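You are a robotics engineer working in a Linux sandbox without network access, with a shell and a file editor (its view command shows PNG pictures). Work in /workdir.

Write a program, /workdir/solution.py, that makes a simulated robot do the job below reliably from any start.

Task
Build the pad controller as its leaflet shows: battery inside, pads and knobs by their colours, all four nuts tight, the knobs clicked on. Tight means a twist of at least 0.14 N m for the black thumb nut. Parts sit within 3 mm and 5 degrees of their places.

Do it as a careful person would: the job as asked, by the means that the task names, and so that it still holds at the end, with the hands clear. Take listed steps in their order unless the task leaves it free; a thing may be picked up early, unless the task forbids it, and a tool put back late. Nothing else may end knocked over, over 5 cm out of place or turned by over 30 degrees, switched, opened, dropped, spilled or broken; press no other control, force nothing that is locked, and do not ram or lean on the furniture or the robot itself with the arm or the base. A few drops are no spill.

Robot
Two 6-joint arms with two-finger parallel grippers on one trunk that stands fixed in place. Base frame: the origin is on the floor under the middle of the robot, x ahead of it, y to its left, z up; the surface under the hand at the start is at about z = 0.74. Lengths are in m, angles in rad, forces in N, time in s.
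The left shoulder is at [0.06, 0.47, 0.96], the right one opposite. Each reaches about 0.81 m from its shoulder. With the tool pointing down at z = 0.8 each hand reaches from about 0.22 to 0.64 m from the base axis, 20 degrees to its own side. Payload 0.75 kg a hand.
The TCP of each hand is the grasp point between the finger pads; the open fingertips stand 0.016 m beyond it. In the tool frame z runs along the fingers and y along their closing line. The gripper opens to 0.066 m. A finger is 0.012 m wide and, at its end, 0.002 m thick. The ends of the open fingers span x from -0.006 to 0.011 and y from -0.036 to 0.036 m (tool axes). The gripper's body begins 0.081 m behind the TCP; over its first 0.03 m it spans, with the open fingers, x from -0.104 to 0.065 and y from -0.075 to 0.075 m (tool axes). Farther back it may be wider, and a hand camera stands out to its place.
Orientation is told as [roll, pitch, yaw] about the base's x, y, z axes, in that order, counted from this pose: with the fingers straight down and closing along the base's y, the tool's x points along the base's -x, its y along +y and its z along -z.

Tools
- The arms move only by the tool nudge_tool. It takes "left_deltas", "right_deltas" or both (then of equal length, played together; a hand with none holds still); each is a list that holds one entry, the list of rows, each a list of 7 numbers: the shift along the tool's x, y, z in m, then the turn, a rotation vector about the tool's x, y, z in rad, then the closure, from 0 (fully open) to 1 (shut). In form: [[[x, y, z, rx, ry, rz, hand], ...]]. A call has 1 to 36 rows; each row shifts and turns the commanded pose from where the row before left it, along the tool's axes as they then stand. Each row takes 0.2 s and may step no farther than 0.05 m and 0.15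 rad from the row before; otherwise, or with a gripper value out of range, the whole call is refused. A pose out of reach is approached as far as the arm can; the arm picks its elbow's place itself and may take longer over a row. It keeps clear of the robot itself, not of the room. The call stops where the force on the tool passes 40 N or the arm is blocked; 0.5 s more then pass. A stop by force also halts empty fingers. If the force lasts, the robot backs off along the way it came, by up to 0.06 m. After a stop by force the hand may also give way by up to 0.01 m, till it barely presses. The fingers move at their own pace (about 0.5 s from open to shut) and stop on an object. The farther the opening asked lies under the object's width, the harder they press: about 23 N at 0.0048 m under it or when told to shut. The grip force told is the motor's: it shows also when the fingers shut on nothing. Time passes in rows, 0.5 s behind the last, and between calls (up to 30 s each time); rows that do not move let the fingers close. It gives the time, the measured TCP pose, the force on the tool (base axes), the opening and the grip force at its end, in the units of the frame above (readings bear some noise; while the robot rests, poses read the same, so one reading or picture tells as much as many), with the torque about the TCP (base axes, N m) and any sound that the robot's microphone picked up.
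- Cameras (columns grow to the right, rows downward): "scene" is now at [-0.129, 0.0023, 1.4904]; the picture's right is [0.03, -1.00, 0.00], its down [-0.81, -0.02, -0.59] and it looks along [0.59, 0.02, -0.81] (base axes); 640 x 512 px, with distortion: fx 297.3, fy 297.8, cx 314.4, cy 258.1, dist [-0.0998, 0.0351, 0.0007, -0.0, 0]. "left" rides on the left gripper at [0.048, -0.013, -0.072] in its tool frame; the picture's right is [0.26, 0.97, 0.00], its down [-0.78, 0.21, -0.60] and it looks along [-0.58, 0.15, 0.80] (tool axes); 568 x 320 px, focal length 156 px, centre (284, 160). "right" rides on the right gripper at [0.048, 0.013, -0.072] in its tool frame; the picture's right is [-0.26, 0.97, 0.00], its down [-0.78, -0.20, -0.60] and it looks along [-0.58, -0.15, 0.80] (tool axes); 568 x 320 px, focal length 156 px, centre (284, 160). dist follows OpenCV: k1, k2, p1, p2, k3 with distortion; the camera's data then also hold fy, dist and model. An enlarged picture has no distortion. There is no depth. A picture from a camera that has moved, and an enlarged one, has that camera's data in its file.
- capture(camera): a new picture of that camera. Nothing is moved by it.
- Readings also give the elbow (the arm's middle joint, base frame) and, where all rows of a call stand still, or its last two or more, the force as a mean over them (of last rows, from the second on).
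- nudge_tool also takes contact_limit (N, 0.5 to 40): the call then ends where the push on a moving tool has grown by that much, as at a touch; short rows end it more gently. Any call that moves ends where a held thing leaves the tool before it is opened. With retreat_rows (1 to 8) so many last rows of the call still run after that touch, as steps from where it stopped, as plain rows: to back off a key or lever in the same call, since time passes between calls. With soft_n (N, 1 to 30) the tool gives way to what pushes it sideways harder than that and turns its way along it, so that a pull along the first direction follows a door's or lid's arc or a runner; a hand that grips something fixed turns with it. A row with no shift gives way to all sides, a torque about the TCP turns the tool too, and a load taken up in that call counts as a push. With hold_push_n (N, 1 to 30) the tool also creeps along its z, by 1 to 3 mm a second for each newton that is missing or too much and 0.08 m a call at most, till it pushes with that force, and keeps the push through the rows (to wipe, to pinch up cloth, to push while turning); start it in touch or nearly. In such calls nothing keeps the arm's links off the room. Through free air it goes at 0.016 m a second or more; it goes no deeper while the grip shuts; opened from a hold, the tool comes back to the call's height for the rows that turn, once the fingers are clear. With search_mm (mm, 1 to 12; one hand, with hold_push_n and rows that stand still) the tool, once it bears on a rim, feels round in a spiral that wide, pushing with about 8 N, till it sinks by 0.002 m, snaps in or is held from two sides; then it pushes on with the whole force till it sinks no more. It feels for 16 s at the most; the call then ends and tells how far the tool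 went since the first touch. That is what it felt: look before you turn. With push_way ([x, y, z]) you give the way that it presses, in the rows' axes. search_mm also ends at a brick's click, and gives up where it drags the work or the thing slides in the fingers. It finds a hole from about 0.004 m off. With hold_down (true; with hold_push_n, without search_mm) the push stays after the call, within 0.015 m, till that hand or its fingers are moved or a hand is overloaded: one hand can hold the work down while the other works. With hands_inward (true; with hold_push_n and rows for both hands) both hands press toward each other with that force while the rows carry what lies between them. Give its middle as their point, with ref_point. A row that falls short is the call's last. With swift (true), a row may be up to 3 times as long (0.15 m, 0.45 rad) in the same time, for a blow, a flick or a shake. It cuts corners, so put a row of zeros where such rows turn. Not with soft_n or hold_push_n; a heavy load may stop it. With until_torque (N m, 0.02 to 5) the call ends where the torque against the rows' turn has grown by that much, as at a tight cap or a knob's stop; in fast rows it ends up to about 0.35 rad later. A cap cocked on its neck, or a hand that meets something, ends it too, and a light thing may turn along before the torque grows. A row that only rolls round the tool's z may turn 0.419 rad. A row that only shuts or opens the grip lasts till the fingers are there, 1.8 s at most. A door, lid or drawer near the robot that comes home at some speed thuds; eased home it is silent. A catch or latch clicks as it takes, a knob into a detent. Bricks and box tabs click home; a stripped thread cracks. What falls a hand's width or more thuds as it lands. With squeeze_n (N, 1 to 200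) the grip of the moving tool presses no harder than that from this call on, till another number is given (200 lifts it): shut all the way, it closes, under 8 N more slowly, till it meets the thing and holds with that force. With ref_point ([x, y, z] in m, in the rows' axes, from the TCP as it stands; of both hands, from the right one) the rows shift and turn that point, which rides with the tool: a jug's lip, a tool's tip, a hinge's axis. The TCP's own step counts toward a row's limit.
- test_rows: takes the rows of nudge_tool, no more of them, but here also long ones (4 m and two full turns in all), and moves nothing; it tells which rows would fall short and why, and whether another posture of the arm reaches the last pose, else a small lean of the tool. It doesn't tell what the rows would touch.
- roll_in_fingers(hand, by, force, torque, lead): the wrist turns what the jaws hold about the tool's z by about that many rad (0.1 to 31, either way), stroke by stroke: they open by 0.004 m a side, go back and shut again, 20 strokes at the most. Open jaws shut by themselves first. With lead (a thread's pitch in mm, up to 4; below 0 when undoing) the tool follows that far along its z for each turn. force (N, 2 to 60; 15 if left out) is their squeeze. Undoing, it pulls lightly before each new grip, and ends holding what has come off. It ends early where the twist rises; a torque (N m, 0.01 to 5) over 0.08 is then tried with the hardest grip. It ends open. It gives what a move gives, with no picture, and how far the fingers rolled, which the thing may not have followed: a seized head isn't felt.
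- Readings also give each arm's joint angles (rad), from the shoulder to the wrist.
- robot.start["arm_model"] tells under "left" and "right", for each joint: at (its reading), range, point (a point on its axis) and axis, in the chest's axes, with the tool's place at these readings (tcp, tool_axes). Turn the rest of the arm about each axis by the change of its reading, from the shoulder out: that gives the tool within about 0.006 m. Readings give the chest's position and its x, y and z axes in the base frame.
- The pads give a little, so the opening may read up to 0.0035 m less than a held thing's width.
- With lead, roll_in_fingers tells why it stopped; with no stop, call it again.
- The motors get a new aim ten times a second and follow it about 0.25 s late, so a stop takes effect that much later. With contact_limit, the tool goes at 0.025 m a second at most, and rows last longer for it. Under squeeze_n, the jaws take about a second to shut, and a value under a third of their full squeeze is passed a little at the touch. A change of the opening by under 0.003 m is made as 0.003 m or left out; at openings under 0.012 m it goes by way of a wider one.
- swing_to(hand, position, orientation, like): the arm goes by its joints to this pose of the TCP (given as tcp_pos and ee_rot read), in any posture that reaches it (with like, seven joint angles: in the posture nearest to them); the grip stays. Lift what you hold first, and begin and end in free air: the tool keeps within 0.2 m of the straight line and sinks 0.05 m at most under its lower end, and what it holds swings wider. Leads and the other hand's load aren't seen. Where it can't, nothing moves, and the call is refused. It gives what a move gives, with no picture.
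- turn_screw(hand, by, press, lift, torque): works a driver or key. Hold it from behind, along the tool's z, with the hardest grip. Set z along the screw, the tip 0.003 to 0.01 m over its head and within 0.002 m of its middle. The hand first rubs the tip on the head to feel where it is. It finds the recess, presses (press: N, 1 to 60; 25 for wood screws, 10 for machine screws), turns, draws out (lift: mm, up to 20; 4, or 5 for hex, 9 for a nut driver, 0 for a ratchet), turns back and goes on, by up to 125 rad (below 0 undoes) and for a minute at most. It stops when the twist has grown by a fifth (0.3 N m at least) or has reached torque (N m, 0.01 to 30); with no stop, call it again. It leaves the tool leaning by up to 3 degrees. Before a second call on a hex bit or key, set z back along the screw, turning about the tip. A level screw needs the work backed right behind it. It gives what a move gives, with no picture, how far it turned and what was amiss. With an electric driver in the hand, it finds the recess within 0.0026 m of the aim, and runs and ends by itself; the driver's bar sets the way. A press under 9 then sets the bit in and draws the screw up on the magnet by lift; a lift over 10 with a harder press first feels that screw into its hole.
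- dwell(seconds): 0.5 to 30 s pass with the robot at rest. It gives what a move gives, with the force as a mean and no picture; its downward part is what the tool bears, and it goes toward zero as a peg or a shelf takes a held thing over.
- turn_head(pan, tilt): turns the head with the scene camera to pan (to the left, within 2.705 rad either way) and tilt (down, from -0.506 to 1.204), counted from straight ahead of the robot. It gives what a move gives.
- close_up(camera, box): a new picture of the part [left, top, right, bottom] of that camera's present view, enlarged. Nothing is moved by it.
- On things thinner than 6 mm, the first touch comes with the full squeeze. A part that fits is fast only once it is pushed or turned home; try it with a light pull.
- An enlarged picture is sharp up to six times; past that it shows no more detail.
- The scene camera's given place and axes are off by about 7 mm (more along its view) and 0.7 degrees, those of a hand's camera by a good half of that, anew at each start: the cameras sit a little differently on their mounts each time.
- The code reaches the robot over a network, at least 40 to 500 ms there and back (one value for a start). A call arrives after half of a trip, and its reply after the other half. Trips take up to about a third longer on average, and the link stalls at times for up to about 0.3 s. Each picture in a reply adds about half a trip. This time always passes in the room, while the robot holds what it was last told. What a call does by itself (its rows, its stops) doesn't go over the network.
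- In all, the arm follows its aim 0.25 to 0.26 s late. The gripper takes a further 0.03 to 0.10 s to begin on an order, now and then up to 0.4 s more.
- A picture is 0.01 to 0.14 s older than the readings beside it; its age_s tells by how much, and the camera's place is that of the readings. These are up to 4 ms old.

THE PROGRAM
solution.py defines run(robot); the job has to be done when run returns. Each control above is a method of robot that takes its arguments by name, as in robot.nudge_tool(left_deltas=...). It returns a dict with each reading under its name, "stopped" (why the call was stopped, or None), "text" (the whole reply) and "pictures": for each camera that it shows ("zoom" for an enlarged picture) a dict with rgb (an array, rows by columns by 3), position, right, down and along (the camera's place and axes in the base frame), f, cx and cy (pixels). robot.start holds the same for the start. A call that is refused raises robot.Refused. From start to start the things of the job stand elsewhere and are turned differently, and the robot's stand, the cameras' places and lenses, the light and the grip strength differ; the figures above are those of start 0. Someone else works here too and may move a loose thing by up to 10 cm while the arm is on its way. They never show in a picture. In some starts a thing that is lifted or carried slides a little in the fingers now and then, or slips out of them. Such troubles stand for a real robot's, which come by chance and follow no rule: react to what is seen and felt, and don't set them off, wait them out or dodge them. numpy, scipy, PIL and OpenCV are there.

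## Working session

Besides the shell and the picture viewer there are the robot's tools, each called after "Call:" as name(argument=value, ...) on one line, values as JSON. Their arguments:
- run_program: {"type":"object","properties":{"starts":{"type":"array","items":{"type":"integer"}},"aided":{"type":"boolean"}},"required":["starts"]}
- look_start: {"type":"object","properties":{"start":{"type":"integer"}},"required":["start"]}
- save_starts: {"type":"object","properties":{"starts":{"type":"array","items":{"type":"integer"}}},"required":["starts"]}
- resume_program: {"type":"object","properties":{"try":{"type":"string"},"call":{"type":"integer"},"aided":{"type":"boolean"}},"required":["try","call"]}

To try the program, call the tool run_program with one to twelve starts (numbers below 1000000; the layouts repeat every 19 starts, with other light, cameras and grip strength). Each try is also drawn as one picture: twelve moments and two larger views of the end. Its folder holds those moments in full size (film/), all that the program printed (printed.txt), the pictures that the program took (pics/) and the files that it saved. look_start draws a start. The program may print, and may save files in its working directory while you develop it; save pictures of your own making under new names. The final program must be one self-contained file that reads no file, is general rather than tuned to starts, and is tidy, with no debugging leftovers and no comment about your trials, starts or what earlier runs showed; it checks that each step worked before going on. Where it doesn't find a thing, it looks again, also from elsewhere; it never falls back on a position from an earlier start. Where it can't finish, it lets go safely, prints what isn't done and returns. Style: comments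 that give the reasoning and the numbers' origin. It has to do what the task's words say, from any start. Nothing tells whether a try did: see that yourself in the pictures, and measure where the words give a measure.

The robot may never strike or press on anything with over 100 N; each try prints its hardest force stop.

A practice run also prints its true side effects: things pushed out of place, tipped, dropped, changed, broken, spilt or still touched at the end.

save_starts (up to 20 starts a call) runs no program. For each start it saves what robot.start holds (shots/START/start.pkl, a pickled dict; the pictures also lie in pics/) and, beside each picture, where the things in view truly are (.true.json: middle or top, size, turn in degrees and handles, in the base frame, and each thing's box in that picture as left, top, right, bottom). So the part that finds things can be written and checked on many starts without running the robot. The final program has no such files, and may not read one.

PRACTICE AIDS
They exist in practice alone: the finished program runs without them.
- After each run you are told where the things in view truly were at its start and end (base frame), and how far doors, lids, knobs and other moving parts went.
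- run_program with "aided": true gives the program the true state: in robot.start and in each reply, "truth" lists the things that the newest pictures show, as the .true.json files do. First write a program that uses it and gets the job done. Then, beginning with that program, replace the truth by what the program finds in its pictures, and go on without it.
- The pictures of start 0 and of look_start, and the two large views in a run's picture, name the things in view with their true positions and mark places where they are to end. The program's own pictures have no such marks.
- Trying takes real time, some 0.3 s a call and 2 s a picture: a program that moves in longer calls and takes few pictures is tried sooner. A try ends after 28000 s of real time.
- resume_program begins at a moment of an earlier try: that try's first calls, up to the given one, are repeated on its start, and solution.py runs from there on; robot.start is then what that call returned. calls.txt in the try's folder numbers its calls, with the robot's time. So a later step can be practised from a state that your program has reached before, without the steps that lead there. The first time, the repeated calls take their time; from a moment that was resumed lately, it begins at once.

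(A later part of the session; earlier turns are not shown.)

```bash
cd /workdir && cat dev/src/40_fit.py dev/src/50_finding.py
```

```text
# ---------------------------------------------------------------------------------------------
# Finding a shape's pose in a picture by laying its edges on the picture's edges.
# ---------------------------------------------------------------------------------------------

class Camera:
    def __init__(self, robot, name, reply):
        self.robot, self.name = robot, name
        data = reply['pictures'][name]
        self.f, self.centre = data['f'], np.array([data['cx'], data['cy']])
        self.size = np.array(np.shape(data['rgb'])[1::-1])
        self.barrel = data.get('dist', (0, 0))[:2]
        left, _, right = np.linalg.svd(np.array([data['right'], data['down'], data['along']]).T)
        self.start_pose = pose(left @ right, data['position'])

    def view(self, at, points):
        """An enlarged picture that frames the points, from the camera at the pose `at`."""
        spots = apply(inverse(at), points)
        flat = spots[:, :2] / np.maximum(spots[:, 2:], 0.01)
        square = np.minimum(dot(flat, flat), 2)[:, None]
        pixels = self.f * flat * (1 + self.barrel[0] * square + self.barrel[1] * square ** 2) + self.centre
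        low, high = np.clip([pixels.min(0), pixels.max(0)], 0, self.size)
        half = self.size * np.clip(((high - low) / self.size).max(), 1 / 6, 0.95) / 2
        middle = np.clip((low + high) / 2, half, self.size - half)
        box = np.concatenate([middle - half, middle + half]).round(2)
        return View(self.robot.close_up(camera=self.name, box=box.tolist())['pictures']['zoom'], at)


class View:
    """An enlarged picture, which is a plain pinhole picture, and its camera's pose."""

    def __init__(self, picture, at):
        self.rgb = np.asarray(picture['rgb'], np.float32)
        self.f = picture['f']
        self.centre = np.array([picture['cx'], picture['cy']]) - 0.5  # to pixel indices
        self.size = np.array(self.rgb.shape[1::-1])
        self.at = at

    def project(self, points):
        spots = apply(inverse(self.at), points)
        return self.f * spots[..., :2] / np.maximum(spots[..., 2:], 1e-3) + self.centre

    def hit(self, pixel, z):
        """Where a pixel's ray meets the level z."""
        ray = self.at[:3, :3] @ [*(pixel - self.centre) / self.f, 1]
        return self.at[:3, 3] + ray * (z - self.at[2, 3]) / ray[2]

    def contains(self, pixels, border=3):
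        return ((pixels > border) & (pixels < self.size - 1 - border)).all(-1)

    def sample(self, pixels, image=None):
        return cv2.remap(self.rgb if image is None else image, pixels.astype(np.float32), None,
                         cv2.INTER_LINEAR, borderMode=cv2.BORDER_REPLICATE)


class Outline:
    """The edge samples of a shape that a view should show, at most `most` of them.

    `covers` lists (shape, pose, margin) of other things that may be in the way.
    """

    def __init__(self, view, shape, at, covers=(), most=400):
        eye = (inverse(at) @ view.at)[:3, 3]
        e = shape.edges
        sight = unit(eye - e[:, :3])
        front, other = dot(e[:, 6:9], sight), dot(e[:, 9:12], sight)
        printed = e[:, 18] == PRINTED
        rim = np.where(printed, front > 0.15, (front > 0) != (other > 0))
        fold = (e[:, 18] == SHARP) & (front > 0.1) & (other > 0.1) & (e[:, 20] > 0)
        keep = np.flatnonzero((rim | fold) & view.contains(view.project(apply(at, e[:, :3]))))
        stride = 1 + len(keep) // (4 * most)
        keep = keep[::stride]
        e, sight, rim, printed, front = e[keep], sight[keep], rim[keep], printed[keep], front[keep]
        bulge = unit(e[:, 9:12] + e[:, 6:9] * ~printed[:, None])
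        outward = unit(cross(e[:, 3:6], sight))
        outward *= np.sign(dot(outward, np.where(rim[:, None], bulge, e[:, 9:12] - e[:, 6:9])))[:, None]
        # The light comes from above: a level face is brighter than a wall, the more so on black plastic.
        step = (e[:, 12:15] - e[:, 15:18]) * rim[:, None]
        step[:, 0] += (e[:, 8] > 0.9) * (front > 0) * ~printed * np.where(rim & (e[:, 12] > 3.7), 0.1, 0.6)
        step[:, 0] *= 0.6
        points = e[:, :3] + e[:, 19:20] * np.where(rim[:, None], outward, bulge)
        # An edge seen nearly end-on has no direction in the picture.
        seen = ~shape.hides(points, eye, -0.25 * MM) & (np.abs(dot(e[:, 3:6], sight)) < 0.97)
        for cover, cover_at, margin in covers:
            to_cover = inverse(cover_at)
            seen[seen] = ~cover.hides(apply(to_cover @ at, points[seen]), (to_cover @ view.at)[:3, 3], margin)
        pick = np.flatnonzero(seen)
        self.length = len(pick) * stride * shape.spacing * MM
        if len(pick) > most:
            pick = pick[np.linspace(0, len(pick) - 1, most).astype(int)]
        e, rim, points, outward, step = e[pick], rim[pick], points[pick], outward[pick], step[pick]
        self.count = len(pick)
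        self.pixels = view.project(apply(at, points))
        at = inverse(view.at) @ at
        spots = apply(at, points)
        self.normals = unit((outward @ at[:3, :3].T)[:, :2])
        slope = (at[None, :2, :3] - (spots[:, :2] / spots[:, 2:])[:, :, None] * at[2, :3])
        slope *= (view.f / spots[:, 2])[:, None, None]
        self.flow = np.concatenate([slope, cross(points[:, None], slope)], 2)  # pixels per twist
        self.scale = view.f / np.median(spots[:, 2]) if self.count else 1.0  # pixels per metre
        self.weights = np.where(rim, 1.0, e[:, 20])
        self.signed = norm(step) > 0.3
        self.step = unit(step).astype(np.float32)
        self.tinted = (norm(e[:, 13:15]) > 0.3) & (e[:, 18] != PRINTED)
        self.hue = unit(e[:, 13:15]).astype(np.float32)

    def rate(self, inside, outside, which=slice(None)):
        """0 to 1: how well two tones pass for the two sides of each edge sample."""
        step = (inside - outside) * np.float32([0.6, 1, 1])
        size = dot(step, step)
        agree = np.clip(1.5 * dot(step, self.step[which]) / np.sqrt(size + 1e-6), 0, 1)
        # 0.05 in tone is about twice the grain of the cameras.
        score = size / (size + 0.05 ** 2) * np.where(self.signed[which], 0.25 + 0.75 * agree, 0.8)
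        tint = inside[..., 1:]
        hued = np.clip(5 * (dot(tint, self.hue[which]) / np.sqrt(dot(tint, tint) + 0.02) - 0.65), 0.1, 1)
        return score * np.where(self.tinted[which], hued, 1)

    def rate_shifts(self, view, twists, step):
        """The mean rating after each of many small twists, judged at a grain of `step` pixels."""
        shifts = (twists @ self.flow.reshape(-1, 6).T).reshape(len(twists), -1, 2).astype(np.float32)
        shrink = max(1.0, step / 2)
        small = cv2.resize(view.rgb, None, fx=1 / shrink, fy=1 / shrink, interpolation=cv2.INTER_AREA)
        tones = tone(cv2.GaussianBlur(small, (0, 0), 0.6))
        sides = [view.sample((self.pixels + side * step * self.normals + 0.5) / shrink - 0.5 + shifts / shrink,
                             tones) for side in (-0.7, 0.7)]
        contrast = norm(sides[0] - sides[1])
        return (self.rate(*sides) * contrast / (contrast + 0.25)) @ self.weights / self.weights.sum()

    def candidates(self, view, reach):
        """The picture's edges within `reach` pixels across each sample: (sample, offset, rating)."""
        steps = np.arange(-reach - 2, reach + 3)
        line = self.pixels[:, None] + steps[None, :, None] * self.normals[:, None]
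        along = self.normals[:, None, ::-1] * [1, -1]
        profile = sum(view.sample(line + k * along) for k in (-1.5, 0, 1.5)) / 3
        rise = norm(profile[:, 2:] - profile[:, :-2])
        before, here, after = rise[:, :-2], rise[:, 1:-1], rise[:, 2:]
        i, k = np.nonzero((here >= before) & (here > after) & (here > 2.5))
        before, here, after = before[i, k], here[i, k], after[i, k]
        offsets = steps[k + 2] + 0.5 * (before - after) / (before - 2 * here + after)
        return i, offsets, self.rate(tone(profile[i, k]), tone(profile[i, k + 4]), i)


class Fit:
    """A pose with the information (inverse covariance) that the picture gave about it."""

    def __init__(self, at, information=np.zeros((6, 6)), support=0.0, length=0.0):
        self.at = at
        self.information = information
        self.support = support  # the share of the expected edges that were found
        self.length = length  # how much edge was in view


def search(view, shape, at, covariance, covers, budget):
    """Try a grid of poses over 2.5 standard deviations; give the best and the grid's step in pixels."""
    outline = Outline(view, shape, at, covers, 110)
    if outline.count < 8:
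        return at, 0.0
    root = np.linalg.cholesky(covariance + 1e-14 * np.eye(6))
    flow = outline.flow.reshape(-1, 6) @ root
    variances, axes = np.linalg.eigh(flow.T @ flow / outline.count)
    pixels = np.sqrt(np.maximum(variances, 1e-9))
    step = 2.0
    while np.prod(2 * np.round(2.5 * pixels / step) + 1) > 2 * budget:
        step *= 1.12
    ranges = [np.arange(-n, n + 1) * step / p for n, p in zip(np.round(2.5 * pixels / step), pixels)]
    grid = np.stack(np.meshgrid(*ranges), -1).reshape(-1, 6)
    grid = grid[np.argsort(norm(grid))[:budget]]
    if len(grid) == 1:
        return at, step
    twists = grid @ axes.T @ root.T
    scores = outline.rate_shifts(view, twists, step) * (1 - 0.012 * dot(grid, grid))
    return moved(at, twists[np.argmax(scores)]), step


def fit(view, shape, guess, covariance, covers=(), budget=1500):
    """The shape's pose, near a guess that has the given covariance."""
    at, step = search(view, shape, guess, covariance, covers, budget)
    prior = np.linalg.inv(covariance + 1e-14 * np.eye(6))
    width = max(step, 2.0)
    for attempt in range(7):
        outline = Outline(view, shape, at, covers)
        if outline.count < 8:
            return Fit(guess)
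        i, offsets, ratings = outline.candidates(view, int(1.5 * width + 2))
        slope = np.einsum('ni,nij->nj', outline.normals, outline.flow)[i]
        pull = prior @ twist_between(at, guess)
        twist = np.zeros(6)
        # Each sample shares its vote among the edges near it, within a narrowing window.
        for sigma in np.geomspace(width, max(0.6, width / 3), 5):
            miss = offsets - slope @ twist
            votes = ratings ** 2 * np.exp(-0.5 * (miss / sigma) ** 2)
            shares = votes / (np.bincount(i, votes, outline.count)[i] + 0.15) * outline.weights[i]
            information = slope.T @ (slope * shares[:, None]) / sigma ** 2
            twist = np.linalg.solve(information + prior, slope.T @ (shares * offsets) / sigma ** 2 + pull)
        at = moved(at, twist)
        if width < 2 and np.abs(slope @ twist).max(initial=0) < 0.5:
            break
        width = max(1.2, width / 2)
    found = np.zeros(outline.count)
    close = np.abs(offsets - slope @ twist) < max(1.2, 0.3 * MM * outline.scale)
    np.maximum.at(found, i[close], np.minimum(1, 1.5 * ratings[close]))
    return Fit(at, information, found @ outline.weights / outline.weights.sum(), outline.length)


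class Estimate:
    """A Kalman filter for the small errors that decide where a camera truly is.

    `camera` is a function from these errors to the camera's pose.
    """

    def __init__(self, deviations):
        self.value = np.zeros(len(deviations))
        self.covariance = np.diag(np.square(deviations))

    def slopes(self, camera, at):
        seen = inverse(camera(self.value)) @ at
        return np.array([twist_between(at, camera(self.value + step) @ seen)
                         for step in 1e-5 * np.eye(len(self.value))]).T / 1e-5

    def doubt(self, camera, at):
        """How far from its true pose `at` a thing may seem to be."""
        slopes = self.slopes(camera, at)
        return slopes @ self.covariance @ slopes.T

    def learn(self, camera, at, found, noise):
        """Take in that a thing, which is at `at` but for `noise`, was seen as `found`."""
        slopes = self.slopes(camera, at)
        # Neighbouring edge samples err together, so they count for a fifth only.
        total = self.doubt(camera, at) + noise + np.linalg.inv(0.2 * found.information + np.eye(6))
        miss = twist_between(at, found.at)
        if miss @ np.linalg.solve(total, miss) > 40:  # a wrong fit, or the thing has been moved
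            return False
        gain = self.covariance @ slopes.T @ np.linalg.inv(total)
        self.value = self.value - gain @ miss
        self.covariance = self.covariance - gain @ total @ gain.T
        return True


# ---------------------------------------------------------------------------------------------
# Finding parts anywhere on the bench. Pictures are flattened into a plan seen from above; colour
# proposes places there, and the edge fit has the last word.
# ---------------------------------------------------------------------------------------------

CELL = 1.5 * MM
PLAN_CORNER, PLAN_SIZE = np.array([0.15, -0.63]), np.array([498, 840])  # all that the arms can reach
PLAN_POINTS = np.moveaxis(np.indices(PLAN_SIZE, np.float32), 0, -1) * np.float32(CELL) + np.float32(PLAN_CORNER)


def cells(points):
    index = np.rint((np.asarray(points)[..., :2] - PLAN_CORNER) / CELL).astype(int)
    index = np.clip(index, 0, PLAN_SIZE - 1)
    return index[..., 0], index[..., 1]


def paint(plan, points, value):
    """Fill the points' convex hull."""
    corners = np.rint(16 * (points[:, :2] - PLAN_CORNER) / CELL)[:, ::-1].astype(np.int32)
    cv2.fillConvexPoly(plan, cv2.convexHull(corners), float(value), shift=4)
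    return plan


def disc(radius):
    reach = int(radius / CELL)
    return np.uint8(np.hypot(*np.mgrid[-reach:reach + 1, -reach:reach + 1]) <= radius / CELL)


def ramp(value, zero, one):
    return np.clip((value - zero) / (one - zero), 0, 1)


def hue_match(tones, colour, width):
    """0 to 1: how far tones have a colour's hue, to within `width` degrees; glare may pale it."""
    tint = tone(COLOURS[colour])[1:]
    strength = norm(tones[..., 1:]) + 1e-6
    cosine = tones[..., 1:] @ unit(tint) / strength
    return np.float32(ramp(cosine, np.cos(1.5 * width * DEG), np.cos(0.7 * width * DEG))
                      * ramp(strength / norm(tint), 0.2, 0.45))


class Part:
    def __init__(self, kind, at, support=1.0):
        self.kind, self.shape, self.at, self.support = kind, kind.shape, at, support

    @property
    def middle(self):
        return apply(self.at, self.kind.middle)

    @property
    def corners(self):
        return apply(self.at, self.kind.corners)


class Plan:
    """Views from one camera pose, flattened onto the bench."""

    def __init__(self, views):
        self.views, self.eye = views, views[0].at[:3, 3]
        rgb = np.zeros((*PLAN_SIZE, 3), np.float32)
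        self.seen = np.zeros(PLAN_SIZE, bool)
        for view in views:
            pixels = view.project(np.insert(PLAN_POINTS, 2, TABLE, -1))
            inside, flat = view.contains(pixels, 1), view.sample(pixels)
            both = inside & self.seen
            gain = rgb[both].mean() / flat[both].mean() if both.sum() > 100 else 1
            rgb[inside] = gain * flat[inside]
            self.seen |= inside
        rgb[~self.seen] = np.median(rgb[self.seen][::50], 0)
        self.tones = tone(cv2.GaussianBlur(rgb, (0, 0), 0.7))
        # The bench is the commonest grey in the middle; its tint is the camera's colour cast.
        middle = (np.abs(PLAN_POINTS - [0.5, 0]) < [0.16, 0.4]).all(-1)
        self.tones -= np.median(self.tones[middle & (norm(self.tones[..., 1:]) < 0.3)][::20], 0)
        self.tones[..., 1:] += tone(COLOURS['grey'])[1:]
        self.neutral = ramp(norm(self.tones[..., 1:]), 0.35, 0.22)

    def lifted(self, point, z):
        """A point at the level z that lies on the same ray as the given one."""
        return self.eye + (point - self.eye) * (z - self.eye[2]) / (point[..., 2:] - self.eye[2])

    def view_of(self, point):
        return min(self.views, key=lambda view: np.abs(view.project(point) / view.size - 0.5).max())

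    def blot(self, parts, margin=0.0):
        """The cells that these parts hide."""
        blot = np.zeros(PLAN_SIZE, np.uint8)
        for part in parts:
            for corners in part.kind.shape.solids if part.kind is BOARD else [part.kind.corners]:
                paint(blot, self.lifted(apply(part.at, corners), TABLE), 1)
        return cv2.dilate(blot, disc(margin)) > 0

    def large_guesses(self, kind, z):
        """Likely poses of a large part whose underside is near z, by matching a rough top view."""
        def coarse(plan):
            return cv2.resize(np.float32(plan), None, fx=1 / 3, fy=1 / 3, interpolation=cv2.INTER_AREA)

        light, marks_z, bonus = self.tones[..., 0], z, 0
        if kind is CASE:
            # Seen at a slant its outline is nearly square; its four bright studs tell its turn.
            specks = cv2.morphologyEx(light, cv2.MORPH_TOPHAT, disc(7 * MM)) * self.neutral
            match = coarse(cv2.dilate(ramp(specks, 0.2, 0.9), disc(3 * MM)))
            bonus = cv2.blur(coarse(ramp(light, -0.1, -0.5) * self.neutral), (27, 27))
            marks_z += (WALL_TOP + STUD_TOP) / 2 * MM
        elif kind is BOARD:
            match = coarse(hue_match(self.tones, 'resist', 35) - hue_match(self.tones, 'gold', 15))
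        else:
            match = coarse(ramp(light, 0.25, 0.55) * self.neutral)
        scale = 3 * CELL * (self.eye[2] - marks_z) / (self.eye[2] - TABLE)
        grid = np.moveaxis(np.mgrid[-36:37, -36:37], 0, -1) * scale
        yaws, scores = np.linspace(0, np.pi if kind is CASE else 2 * np.pi, 60, endpoint=False), []
        for yaw in yaws:
            local = grid @ rot_z(yaw)[:2, :2] / MM
            if kind is CASE:
                inside, outside = (norm(local[:, :, None] - STUDS) < 6).any(-1), np.zeros(1)
            else:
                beyond = (np.abs(local) - kind.size[:2] / 2 / MM).max(-1)
                windows = (np.abs(local[:, :, None] - SWITCHES).max(-1) < 14).any(-1)
                inside, outside = (beyond < 0) & ~windows, (np.abs(beyond - 8) < 6) | windows
            template = np.float32(inside / inside.sum() - outside / max(outside.sum(), 1))
            scores.append(cv2.filter2D(match, -1, template, borderType=cv2.BORDER_CONSTANT))
        best, turn = np.max(scores, 0) + bonus, np.argmax(scores, 0)
        for _ in range(3):
            i, j = np.unravel_index(best.argmax(), best.shape)
            best[max(i - 4, 0):i + 5, max(j - 4, 0):j + 5] = 0
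            x, y, _ = self.lifted(np.append(PLAN_POINTS[3 * i + 1, 3 * j + 1], TABLE), marks_z)
            for more in (0,) if kind is CASE else (0, np.pi):
                yield upright(x, y, z, yaws[turn[i, j]] + more)

    def gold_end_first(self, case_at):
        """The empty case is nearly the same both ways round; the gold in its bay tells which it is."""
        def gold(at):
            line = np.linspace([-17, 0, FLOOR_TOP], [-17, 0, FLOOR_TOP + 17], 12) * MM
            return hue_match(self.tones[cells(self.lifted(apply(at, line), TABLE))], 'gold', 25).sum()
        return max((case_at, case_at @ upright(0, 0, 0, np.pi)), key=gold)

    def spots(self, colour, ignored):
        """Bench points round which a patch of this colour, as big as a small part, stands out."""
        if colour == 'black':
            around = cv2.medianBlur(np.uint8(np.clip(128 + 60 * self.tones[..., 0], 0, 255)), 41)
            match = ramp(self.tones[..., 0] - (around - np.float32(128)) / 60, -0.1, -0.6) * self.neutral
        else:
            match = hue_match(self.tones, colour, 12)
        match = np.float32(match * ~ignored)
        score = cv2.GaussianBlur(match, (0, 0), 4) - 0.8 * cv2.blur(match, (45, 45))
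        peaks = np.argwhere((score == cv2.dilate(score, np.ones((11, 11)))) & (score > 0.25))
        for i, j in peaks[np.argsort(-score[tuple(peaks.T)])][:24]:
            window = np.s_[max(i - 24, 0):i + 25, max(j - 24, 0):j + 25]
            labels = cv2.connectedComponents(np.uint8(cv2.blur(match[window], (3, 3)) > 0.4))[1]
            own = (labels == labels[min(i, 24), min(j, 24)]) & (labels > 0)
            spot = PLAN_POINTS[i, j]
            # On a long or evenly coloured patch the peak wanders; its centre of area doesn't.
            if colour != 'black' and 0 < own.sum() * CELL ** 2 < (46 * MM) ** 2:
                spot = PLAN_POINTS[window][own].mean(0)
            yield np.append(spot, TABLE)

    def try_small(self, kind, spot, covers):
        view = self.view_of(spot)
        x, y, _ = self.lifted(spot, TABLE + kind.middle[2])
        yaws = {12: [0], 4: [0, 45], 1: range(0, 360, 60)}[kind.turns]
        turn = 0 if kind.round else 12
        guesses = [upright(x, y, TABLE, yaw * DEG) @ pose(at=(-5.5 * MM * (kind is BATTERY), 0, 0)) for yaw in yaws]
        if kind.colour == 'black':  # under glare only its near side looks black
            guesses.append(pose(at=8 * MM * unit((spot - self.eye) * [1, 1, 0])) @ guesses[0])
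        best = max((fit(view, kind.shape, guess, spread([2.5, 2.5, 0.2], [0.2, 0.2, turn]), covers, 500)
                    for guess in guesses), key=lambda found: found.support)
        return Part(kind, best.at, best.support)

    def small_parts(self, kinds, large_parts):
        # Beyond the arms' reach stand the leaflets, whose pictures of parts would pass for parts.
        far = np.min([norm(PLAN_POINTS - at[:2]) for at in SHOULDERS.values()], 0) > 0.76
        ignored = self.blot(large_parts, 2 * MM) | ~self.seen | far
        covers = [(part.kind.shape, part.at, MM) for part in large_parts]
        spots = {colour: list(self.spots(colour, ignored)) for colour in {kind.colour for kind in kinds}}
        tried = [self.try_small(kind, spot, covers) for kind in set(kinds) for spot in spots[kind.colour]]
        found = []
        for part in sorted(tried, key=lambda part: -part.support):
            if part.support > 0.72 and all(norm(part.middle - other.middle) > 13 * MM for other in found):
                found.append(part)
        return found

    def bare(self, parts):
        """The cells of the kit's own bench that are seen to be empty."""
        soft = cv2.GaussianBlur(self.tones, (0, 0), 0.8)
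        edges = norm(cv2.morphologyEx(soft, cv2.MORPH_GRADIENT, np.ones((3, 3)))) > 0.17
        grey = (norm(self.tones[..., 1:] - tone(COLOURS['grey'])[1:]) < 0.15) & (self.tones[..., 0] > -0.6)
        # Opening the area stops it from leaking through a gap in an edge.
        even = cv2.morphologyEx(np.uint8(grey & self.seen & ~edges & ~self.blot(parts)), cv2.MORPH_OPEN, disc(4 * MM))
        labels = cv2.connectedComponents(even, connectivity=4)[1]
        beside = labels[self.blot(parts, 20 * MM)]
        return labels == np.bincount(beside[beside > 0], minlength=2)[1:].argmax() + 1
```

```bash
cd /workdir && cat dev/src/60_arm.py dev/src/70_bench.py
```

```text
# ---------------------------------------------------------------------------------------------
# An arm: where its tool truly is, how to get it somewhere despite soft joints, and its camera.
# ---------------------------------------------------------------------------------------------

# Links and joint ranges as robot.start['arm_model'] gives them; the upper arm is cranked.
UPPER_ARM, FOREARM, HAND, CRANK = 0.30585, 0.3, 0.1998, 0.19595
# The ranges are narrowed to leave room for corrections; a straight elbow could make none.
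LOWEST = np.array([-1.9, -1.2, CRANK + 0.3, -1.4, 0.45, -2.85])
HIGHEST = np.array([1.9, 1.15, 2.8, 1.4, 2.1, 2.85])
DOWNWARD = np.diag([-1.0, 1, -1])
WIDEST = 0.066
TIP = np.array([4, 0, 16]) * MM  # the middle of the fingers' ends, which lies off the roll axis


class Trouble(Exception):
    """A step didn't go as planned. The job lets go, looks again and plans anew."""


def finger_shape(gap):
    """The fingers' last 40 mm, measured on the hand camera's pictures."""
    shape = Shape(0.8)
    for side in (-1, 1):
        shape.prism(rectangle(32.3, 15.6, 0.6, side * (gap / 2 / MM + 11.7)), -24, 16, 'black',
                    rectangle(10, 1.7, 4, side * (gap / 2 / MM + 0.8)), show='top side', crease=0)
    return shape


def hand_shape(gap):
    """The fingers at their full length, for what they hide."""
    shape = Shape()
    for side in (-1, 1):
        shape.prism(rectangle(52, 30, -2, side * (gap / 2 / MM + 21)), -59, 16,
                    top=rectangle(10, 1.7, 4, side * (gap / 2 / MM + 0.8)))
    return shape


class Arm:
    def __init__(self, robot, side):
        self.robot, self.side = robot, side
        self.shoulder, self.sign = SHOULDERS[side], 1 if side == 'right' else -1
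        self.camera = Camera(robot, side, robot.start)
        # Joint zeros, bending at shoulder and elbow, the arm's base as the head sees it, camera mount.
        self.errors = Estimate(np.concatenate([
            np.array([0.9, 0.7, 0.7, 2, 2, 2, 0.4, 0.4]) * DEG, np.sqrt(np.diag(spread([12, 12, 5], 0.15))),
            np.sqrt(np.diag(spread(3.5, 0.35)))]))
        self.closure = 0.0
        self.read(robot.start)
        self.mount = inverse(self.forward(self.joints)) @ self.camera.start_pose
        self.aim = self.joints  # where the joints would be if nothing were in the way
        self.lean = np.zeros(6)  # -1 to 1: against which side of its friction each joint is driven

    def read(self, reply):
        roll, pitch, yaw = reply[f'{self.side}_ee_rot']
        told = pose(rot_z(yaw) @ rot_y(pitch) @ rot_x(roll) @ DOWNWARD, reply[f'{self.side}_tcp_pos'])
        self.joints = self.backward(told)  # finer than the joint readings themselves
        self.gap = reply[f'{self.side}_finger_gap']
        self.force = np.array(reply[f'{self.side}_contact_force'])
        self.torque = np.array(reply[f'{self.side}_torque'])
        return reply

    def forward(self, q):
        waist = rot_z(self.sign * q[0])
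        forearm = waist @ rot_y(q[1] + q[2])
        hand = forearm @ rot_z(self.sign * q[3]) @ rot_y(q[4]) @ rot_z(self.sign * q[5])
        return pose(hand, self.shoulder + UPPER_ARM * (waist @ rot_y(q[1] + CRANK))[:, 2]
                    + FOREARM * forearm[:, 2] + HAND * hand[:, 2])

    def backward(self, tools):
        """The elbow-up joints for any array of tool poses; out of reach, the elbow is all but straight."""
        along = tools[..., :3, 2]
        wrist = tools[..., :3, 3] - HAND * along - self.shoulder
        outward = unit(wrist * [1, 1, 0])
        cosine = (dot(wrist, wrist) - UPPER_ARM ** 2 - FOREARM ** 2) / (2 * UPPER_ARM * FOREARM)
        bend = np.arccos(np.clip(cosine, -1, 0.995))
        lift = (np.arctan2(dot(wrist, outward), wrist[..., 2])
                - np.arctan2(FOREARM * np.sin(bend), UPPER_ARM + FOREARM * np.cos(bend)))
        forearm = outward * np.sin(lift + bend)[..., None] + UP * np.cos(lift + bend)[..., None]
        sideways = cross(UP, outward)
        return np.stack([
            self.sign * np.arctan2(outward[..., 1], outward[..., 0]), lift - CRANK, bend + CRANK,
            self.sign * np.arctan2(dot(along, sideways), dot(along, cross(sideways, forearm))),
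            np.arccos(np.clip(dot(along, forearm), -1, 1)),
            self.sign * np.arctan2(dot(tools[..., :3, 1], forearm), -dot(tools[..., :3, 0], forearm))], -1)

    def misreading(self, q, errors):
        return errors[:6] + self.load(q) * [0, errors[6], errors[7], 0, 0, 0]

    @staticmethod
    def load(q):
        """The arm's own weight on shoulder and elbow, as shares of that at full stretch."""
        load = np.zeros_like(q)
        load[..., 2] = np.sin(q[..., 1] + q[..., 2])
        load[..., 1] = 0.52 * np.sin(q[..., 1] + CRANK) + 0.48 * load[..., 2]
        return load

    def base(self, errors):
        return moved(pose(at=self.shoulder), errors[8:14]) @ pose(at=-self.shoulder)

    def tool_at(self, q, errors=None):
        errors = self.errors.value if errors is None else errors
        return self.base(errors) @ self.forward(q + self.misreading(q, errors))

    def joints_for(self, tools):
        """The joint readings at which the tool truly has these poses."""
        q = self.backward(inverse(self.base(self.errors.value)) @ tools)
        return q - self.misreading(q - self.misreading(q, self.errors.value), self.errors.value)

    def room(self, tools):
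        """How far (rad) the joints stay inside their ranges; below zero a pose is out of reach."""
        q = self.joints_for(tools)
        return np.minimum(q - LOWEST, HIGHEST - q).min(-1)

    @property
    def tool(self):
        return self.tool_at(self.joints)

    def eye_in_hand(self, errors):
        return moved(self.mount, errors[14:])

    def eye(self, errors):
        return self.tool_at(self.joints, errors) @ self.eye_in_hand(errors)

    def view(self, points):
        return self.camera.view(self.eye(self.errors.value), points)

    @property
    def cover(self):
        return hand_shape(self.gap), self.tool, 0.7 * MM

    def command_for(self, q):
        """The pose to ask for so that the joints come to rest at q.

        Each joint sags under the arm's weight and trails by its friction; both were measured by
        driving the joints to and fro.
        """
        load = self.load(q)
        sag = load * [0, 0.025, 0.0077, 0, 0, 0]
        friction = np.abs(load) * [0, 0.018, 0.0075, 0, 0, 0] + [0.0027, 0, 0, 0.0025, 0.0033, 0.0023]
        return self.forward(q - sag + self.lean * friction)

    def follow(self, path, touching=False, **options):
        """Go through a list of joint readings, one each 0.2 s.

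        In free air, whatever the joints fall short of is added to the next move. When `touching`
        it isn't, since that would only press harder.
        """
        rows, command = [], self.command_for(self.aim)
        for q in path:
            self.lean = np.clip(self.lean + (q - self.aim) / 0.0008, -1, 1)
            self.aim, last, command = q, command, self.command_for(q)
            whole = twist_between(last, command)
            pieces = 1 + int(max(norm(whole[:3]) / 0.049, norm(whole[3:]) / 0.149))  # a row's limits
            stops = [moved(last, whole * k / pieces) for k in range(pieces + 1)]
            rows += [[*twist_between(a, b).tolist(), self.closure] for a, b in zip(stops, stops[1:])]
        for first in range(0, len(rows), 36):
            deltas = {f'{self.side}_deltas': [rows[first:first + 36]]}
            reply = self.read(self.robot.nudge_tool(**deltas, **options))
            if reply['stopped']:
                self.aim, self.lean = self.joints, np.zeros(6)
                raise Trouble(f"the {self.side} arm was stopped: {reply['stopped']}")
        if not touching:
            self.aim = self.joints
        return reply

    def line(self, a, b, speed=0.15):
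        """Joints along a straight line between two tool poses, setting off and arriving gently."""
        qa, qb = self.joints_for(a), self.joints_for(b)
        count = 1 + int(max(norm(b[:3, 3] - a[:3, 3]) / (0.2 * speed), np.abs(qb - qa)[3:].max() / 0.1))
        share = np.arange(1, count + 1)[:, None] / count
        share = (share + share * share * (3 - 2 * share)) / 2
        tools = a + share[:, None] * (b - a)
        tools[:, :3, 2] = unit(tools[:, :3, 2])
        path = self.joints_for(tools)
        path[:, 5:] = qa[5] + share * (qb[5] - qa[5])  # the roll can't pass its stop
        return list(path)

    def move(self, *goals, speed=0.15, **options):
        stops = [self.tool_at(self.aim), *goals]
        return self.follow([q for a, b in zip(stops, goals) for q in self.line(a, b, speed)], **options)

    def settle(self, goal, tolerance, points=(TIP,), speed=0.06):
        """Go to a pose and correct until the tool's `points` are there; height matters less."""
        for _ in range(7):
            self.move(goal, speed=speed)
            miss = norm((apply(self.tool, points) - apply(goal, points)) * [1, 1, 0.4]).max()
            if miss < tolerance:
                break
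            tolerance *= 1.12
        return miss

    def open_to(self, gap):
        """Takes effect with the next move."""
        self.closure = float(np.clip(1 - gap / WIDEST, 0, 1))

    def fingers_to(self, gap):
        self.open_to(gap)
        return self.follow([self.aim], touching=True)

    def learn_fingers(self):
        """Find where the camera sits from where it sees the fingers."""
        frame = level(rectangle(0.03, self.gap + 0.03), TIP[2])
        view = self.camera.view(self.eye_in_hand(self.errors.value), frame)
        noise = spread(0.1, 0.3)
        found = fit(view, finger_shape(self.gap), pose(), self.errors.doubt(self.eye_in_hand, pose()) + 9 * noise,
                    budget=8000)
        return found.support > 0.7 and self.errors.learn(self.eye_in_hand, pose(), found, noise)

    def learn_joints(self, shape, at):
        """Find how the joints misread from how the camera sees a thing that the head has located."""
        view = self.view(apply(self.tool, WIDE_FRAME))
        noise = spread(0.6, 0.15)
        doubt = self.errors.doubt(self.eye, at) + 9 * noise
        found = fit(view, shape, at, doubt, [self.cover], 8000)
        for share in (0.25, 0.06):
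            if found.support < 0.8:
                found = fit(view, shape, found.at, share * doubt, [self.cover], 8000)
        return found.support > 0.6 and self.errors.learn(self.eye, at, found, noise)


WIDE_FRAME = np.array([[50, -100, 20], [50, 100, 20], [-60, 0, 16]]) * MM  # all but the fingers' roots


# ---------------------------------------------------------------------------------------------
# What is where, as the head camera sees it. The head stays still, so its frame is the world's.
# ---------------------------------------------------------------------------------------------

class Slot:
    """A part's place in the case. `entry` is how far over it the part first meets anything."""

    def __init__(self, kind, spot, z, entry):
        self.kind, self.entry = kind, entry * MM
        self.at = pose(at=np.array([*spot, z]) * MM)
        self.filled = None  # the pose in the case of the part that was seen to sit here


BOARD_TOP, PLATE_TOP = POST_TOP + BOARD_THICKNESS, WALL_TOP + PLATE_THICKNESS
STAND_TOP = TABLE + 0.018


def leaflet():
    return ([Slot(BATTERY, (0, 0), FLOOR_TOP, BAY_TOP - FLOOR_TOP), Slot(BOARD, (0, 0), POST_TOP, STUD_TOP - POST_TOP)]
            + [Slot(PADS[colour], spot, BOARD_TOP, 5.8) for colour, spot in zip(PAD_COLOURS, SWITCHES)]
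            + [Slot(PLATE, (0, 0), WALL_TOP, STUD_TOP - WALL_TOP)]
            + [Slot(NUT, spot, PLATE_TOP, STUD_TOP - PLATE_TOP) for spot in STUDS]
            + [Slot(KNOBS[colour], spot, PLATE_TOP + 1, 9.3) for colour, spot in zip(KNOB_COLOURS, SHAFTS)])


class Bench:
    def __init__(self, robot):
        robot.turn_head(pan=0, tilt=0.88)  # puts the kit in the middle of the picture
        self.head = Camera(robot, 'scene', robot.capture(camera='scene'))
        self.errors = Estimate(np.sqrt(np.diag(spread([6, 6, 12], 0.6))))
        self.slots = leaflet()
        self.case, self.loose = None, []
        self.ground = self.clutter = np.zeros(PLAN_SIZE, bool)

    def eye(self, errors):
        return moved(self.head.start_pose, errors)

    def view(self, points, margin=0.0):
        return self.head.view(self.eye(self.errors.value), framed(points, margin))

    @property
    def parts(self):
        return [self.case, *self.loose]

    def fill(self, slot, at):
        """Note that a part sits at this pose in the case, or with None that it doesn't."""
        slot.filled = at
        self.case.shape = Shape().add(CASE.shape, pose())
        for other in self.slots:
            if other.filled is not None:
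                self.case.shape.add(other.kind.shape, other.filled)

    def locate(self, plan, kind, shape, guess):
        """A large part's pose near a guess, from a close-up of it, or None."""
        tilt = 0.3 if kind is CASE else 6
        doubt = self.errors.doubt(self.eye, guess) + spread([3, 3, 0.5], [tilt, tilt, 3])
        ray = np.append(unit(apply(inverse(guess), plan.eye)), np.zeros(3))
        doubt += np.outer(ray, ray) * (0.002 if kind is CASE else 0.02) ** 2
        view = self.view(apply(guess, kind.corners), 0.012)
        found = fit(view, shape, guess, doubt, budget=5000)
        guesses = [found.at]
        if kind is CASE:
            guesses = [plan.gold_end_first(found.at)] if self.slots[1].filled is None else guesses
        found = fit(view, shape, guesses[0], spread(1.5, 0.7))
        return found if found.support > 0.62 else None

    def find_large(self, plan, kind, known):
        """Look where the part was, then wherever the plan shows something like it."""
        shape, top, offset = kind.shape, kind, pose()
        if kind is CASE and known:
            shape = known.shape
            for slot in self.slots:
                if slot.kind.large and slot.filled is not None:
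                    top, offset = slot.kind, slot.at
        height = TABLE + offset[2, 3] if kind is CASE else STAND_TOP
        elsewhere = (guess @ inverse(offset) for guess in plan.large_guesses(top, height))
        for guess in itertools.chain([known.at] if known else [], elsewhere):
            found = self.locate(plan, kind, shape, guess)
            if found:
                return found
        return None

    def level_head(self, plan):
        """The case and the plate on its stand lie level at known heights: that sets the camera right."""
        for kind, z in ((CASE, TABLE), (PLATE, STAND_TOP)):
            found = self.find_large(plan, kind, None)
            if found:
                self.errors.learn(self.eye, upright(*found.at[:2, 3], z, yaw_of(found.at)), found,
                                  spread([100, 100, 0.3], [0.05, 0.05, 30]))
        for view in plan.views:
            view.at = self.eye(self.errors.value)
        return Plan(plan.views)

    def survey(self):
        plan = Plan([self.view(level(rectangle(0.64, 0.42, 0.52, y), TABLE)) for y in (0.36, -0.36, 0)])
        if self.case is None:
            plan = self.level_head(plan)
        found = self.find_large(plan, CASE, self.case)
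        if not found:
            raise Trouble('the case is not to be seen')
        self.case = self.case or Part(CASE, found.at)
        self.case.at = found.at
        wanted = [slot.kind for slot in self.slots if slot.filled is None]
        before, self.loose = {part.kind: part for part in self.loose}, []
        for kind in (kind for kind in wanted if kind.large):
            found = self.find_large(plan, kind, before.get(kind))
            if found:
                self.loose.append(Part(kind, found.at))
        for part in plan.small_parts([kind for kind in wanted if not kind.large], self.parts):
            if part.kind in wanted:
                wanted.remove(part.kind)
                self.loose.append(part)
        self.map_ground(plan)

    def map_ground(self, plan):
        """Sort the bench into ground, which is free but for the kit's parts, and other people's things."""
        bare = plan.bare(self.parts)
        top = paint(np.zeros(PLAN_SIZE, np.uint8), PLAN_POINTS[bare], 1) > 0
        sheets = [part for part in self.loose if part.kind.large]
        standing = [part for part in self.parts if part not in sheets]
        ground = np.uint8(bare | plan.blot(standing, 7 * MM))
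        self.ground = top & (cv2.morphologyEx(ground, cv2.MORPH_CLOSE, disc(5 * MM)) > 0)
        self.clutter = top & ~self.ground & ~plan.blot(sheets, 4 * MM)

    def heights(self, without, margin):
        """The plan of how high things reach, widened by a margin."""
        heights = np.float32(TABLE + 0.02 * self.clutter)  # stands and piano keys are no higher
        solids = [apply(part.at, corners) for part in self.parts if part is not without
                  for corners in part.shape.solids]
        for corners in sorted(solids, key=lambda corners: corners[:, 2].max()):
            paint(heights, corners, corners[:, 2].max())
        return cv2.dilate(heights, disc(margin))
```

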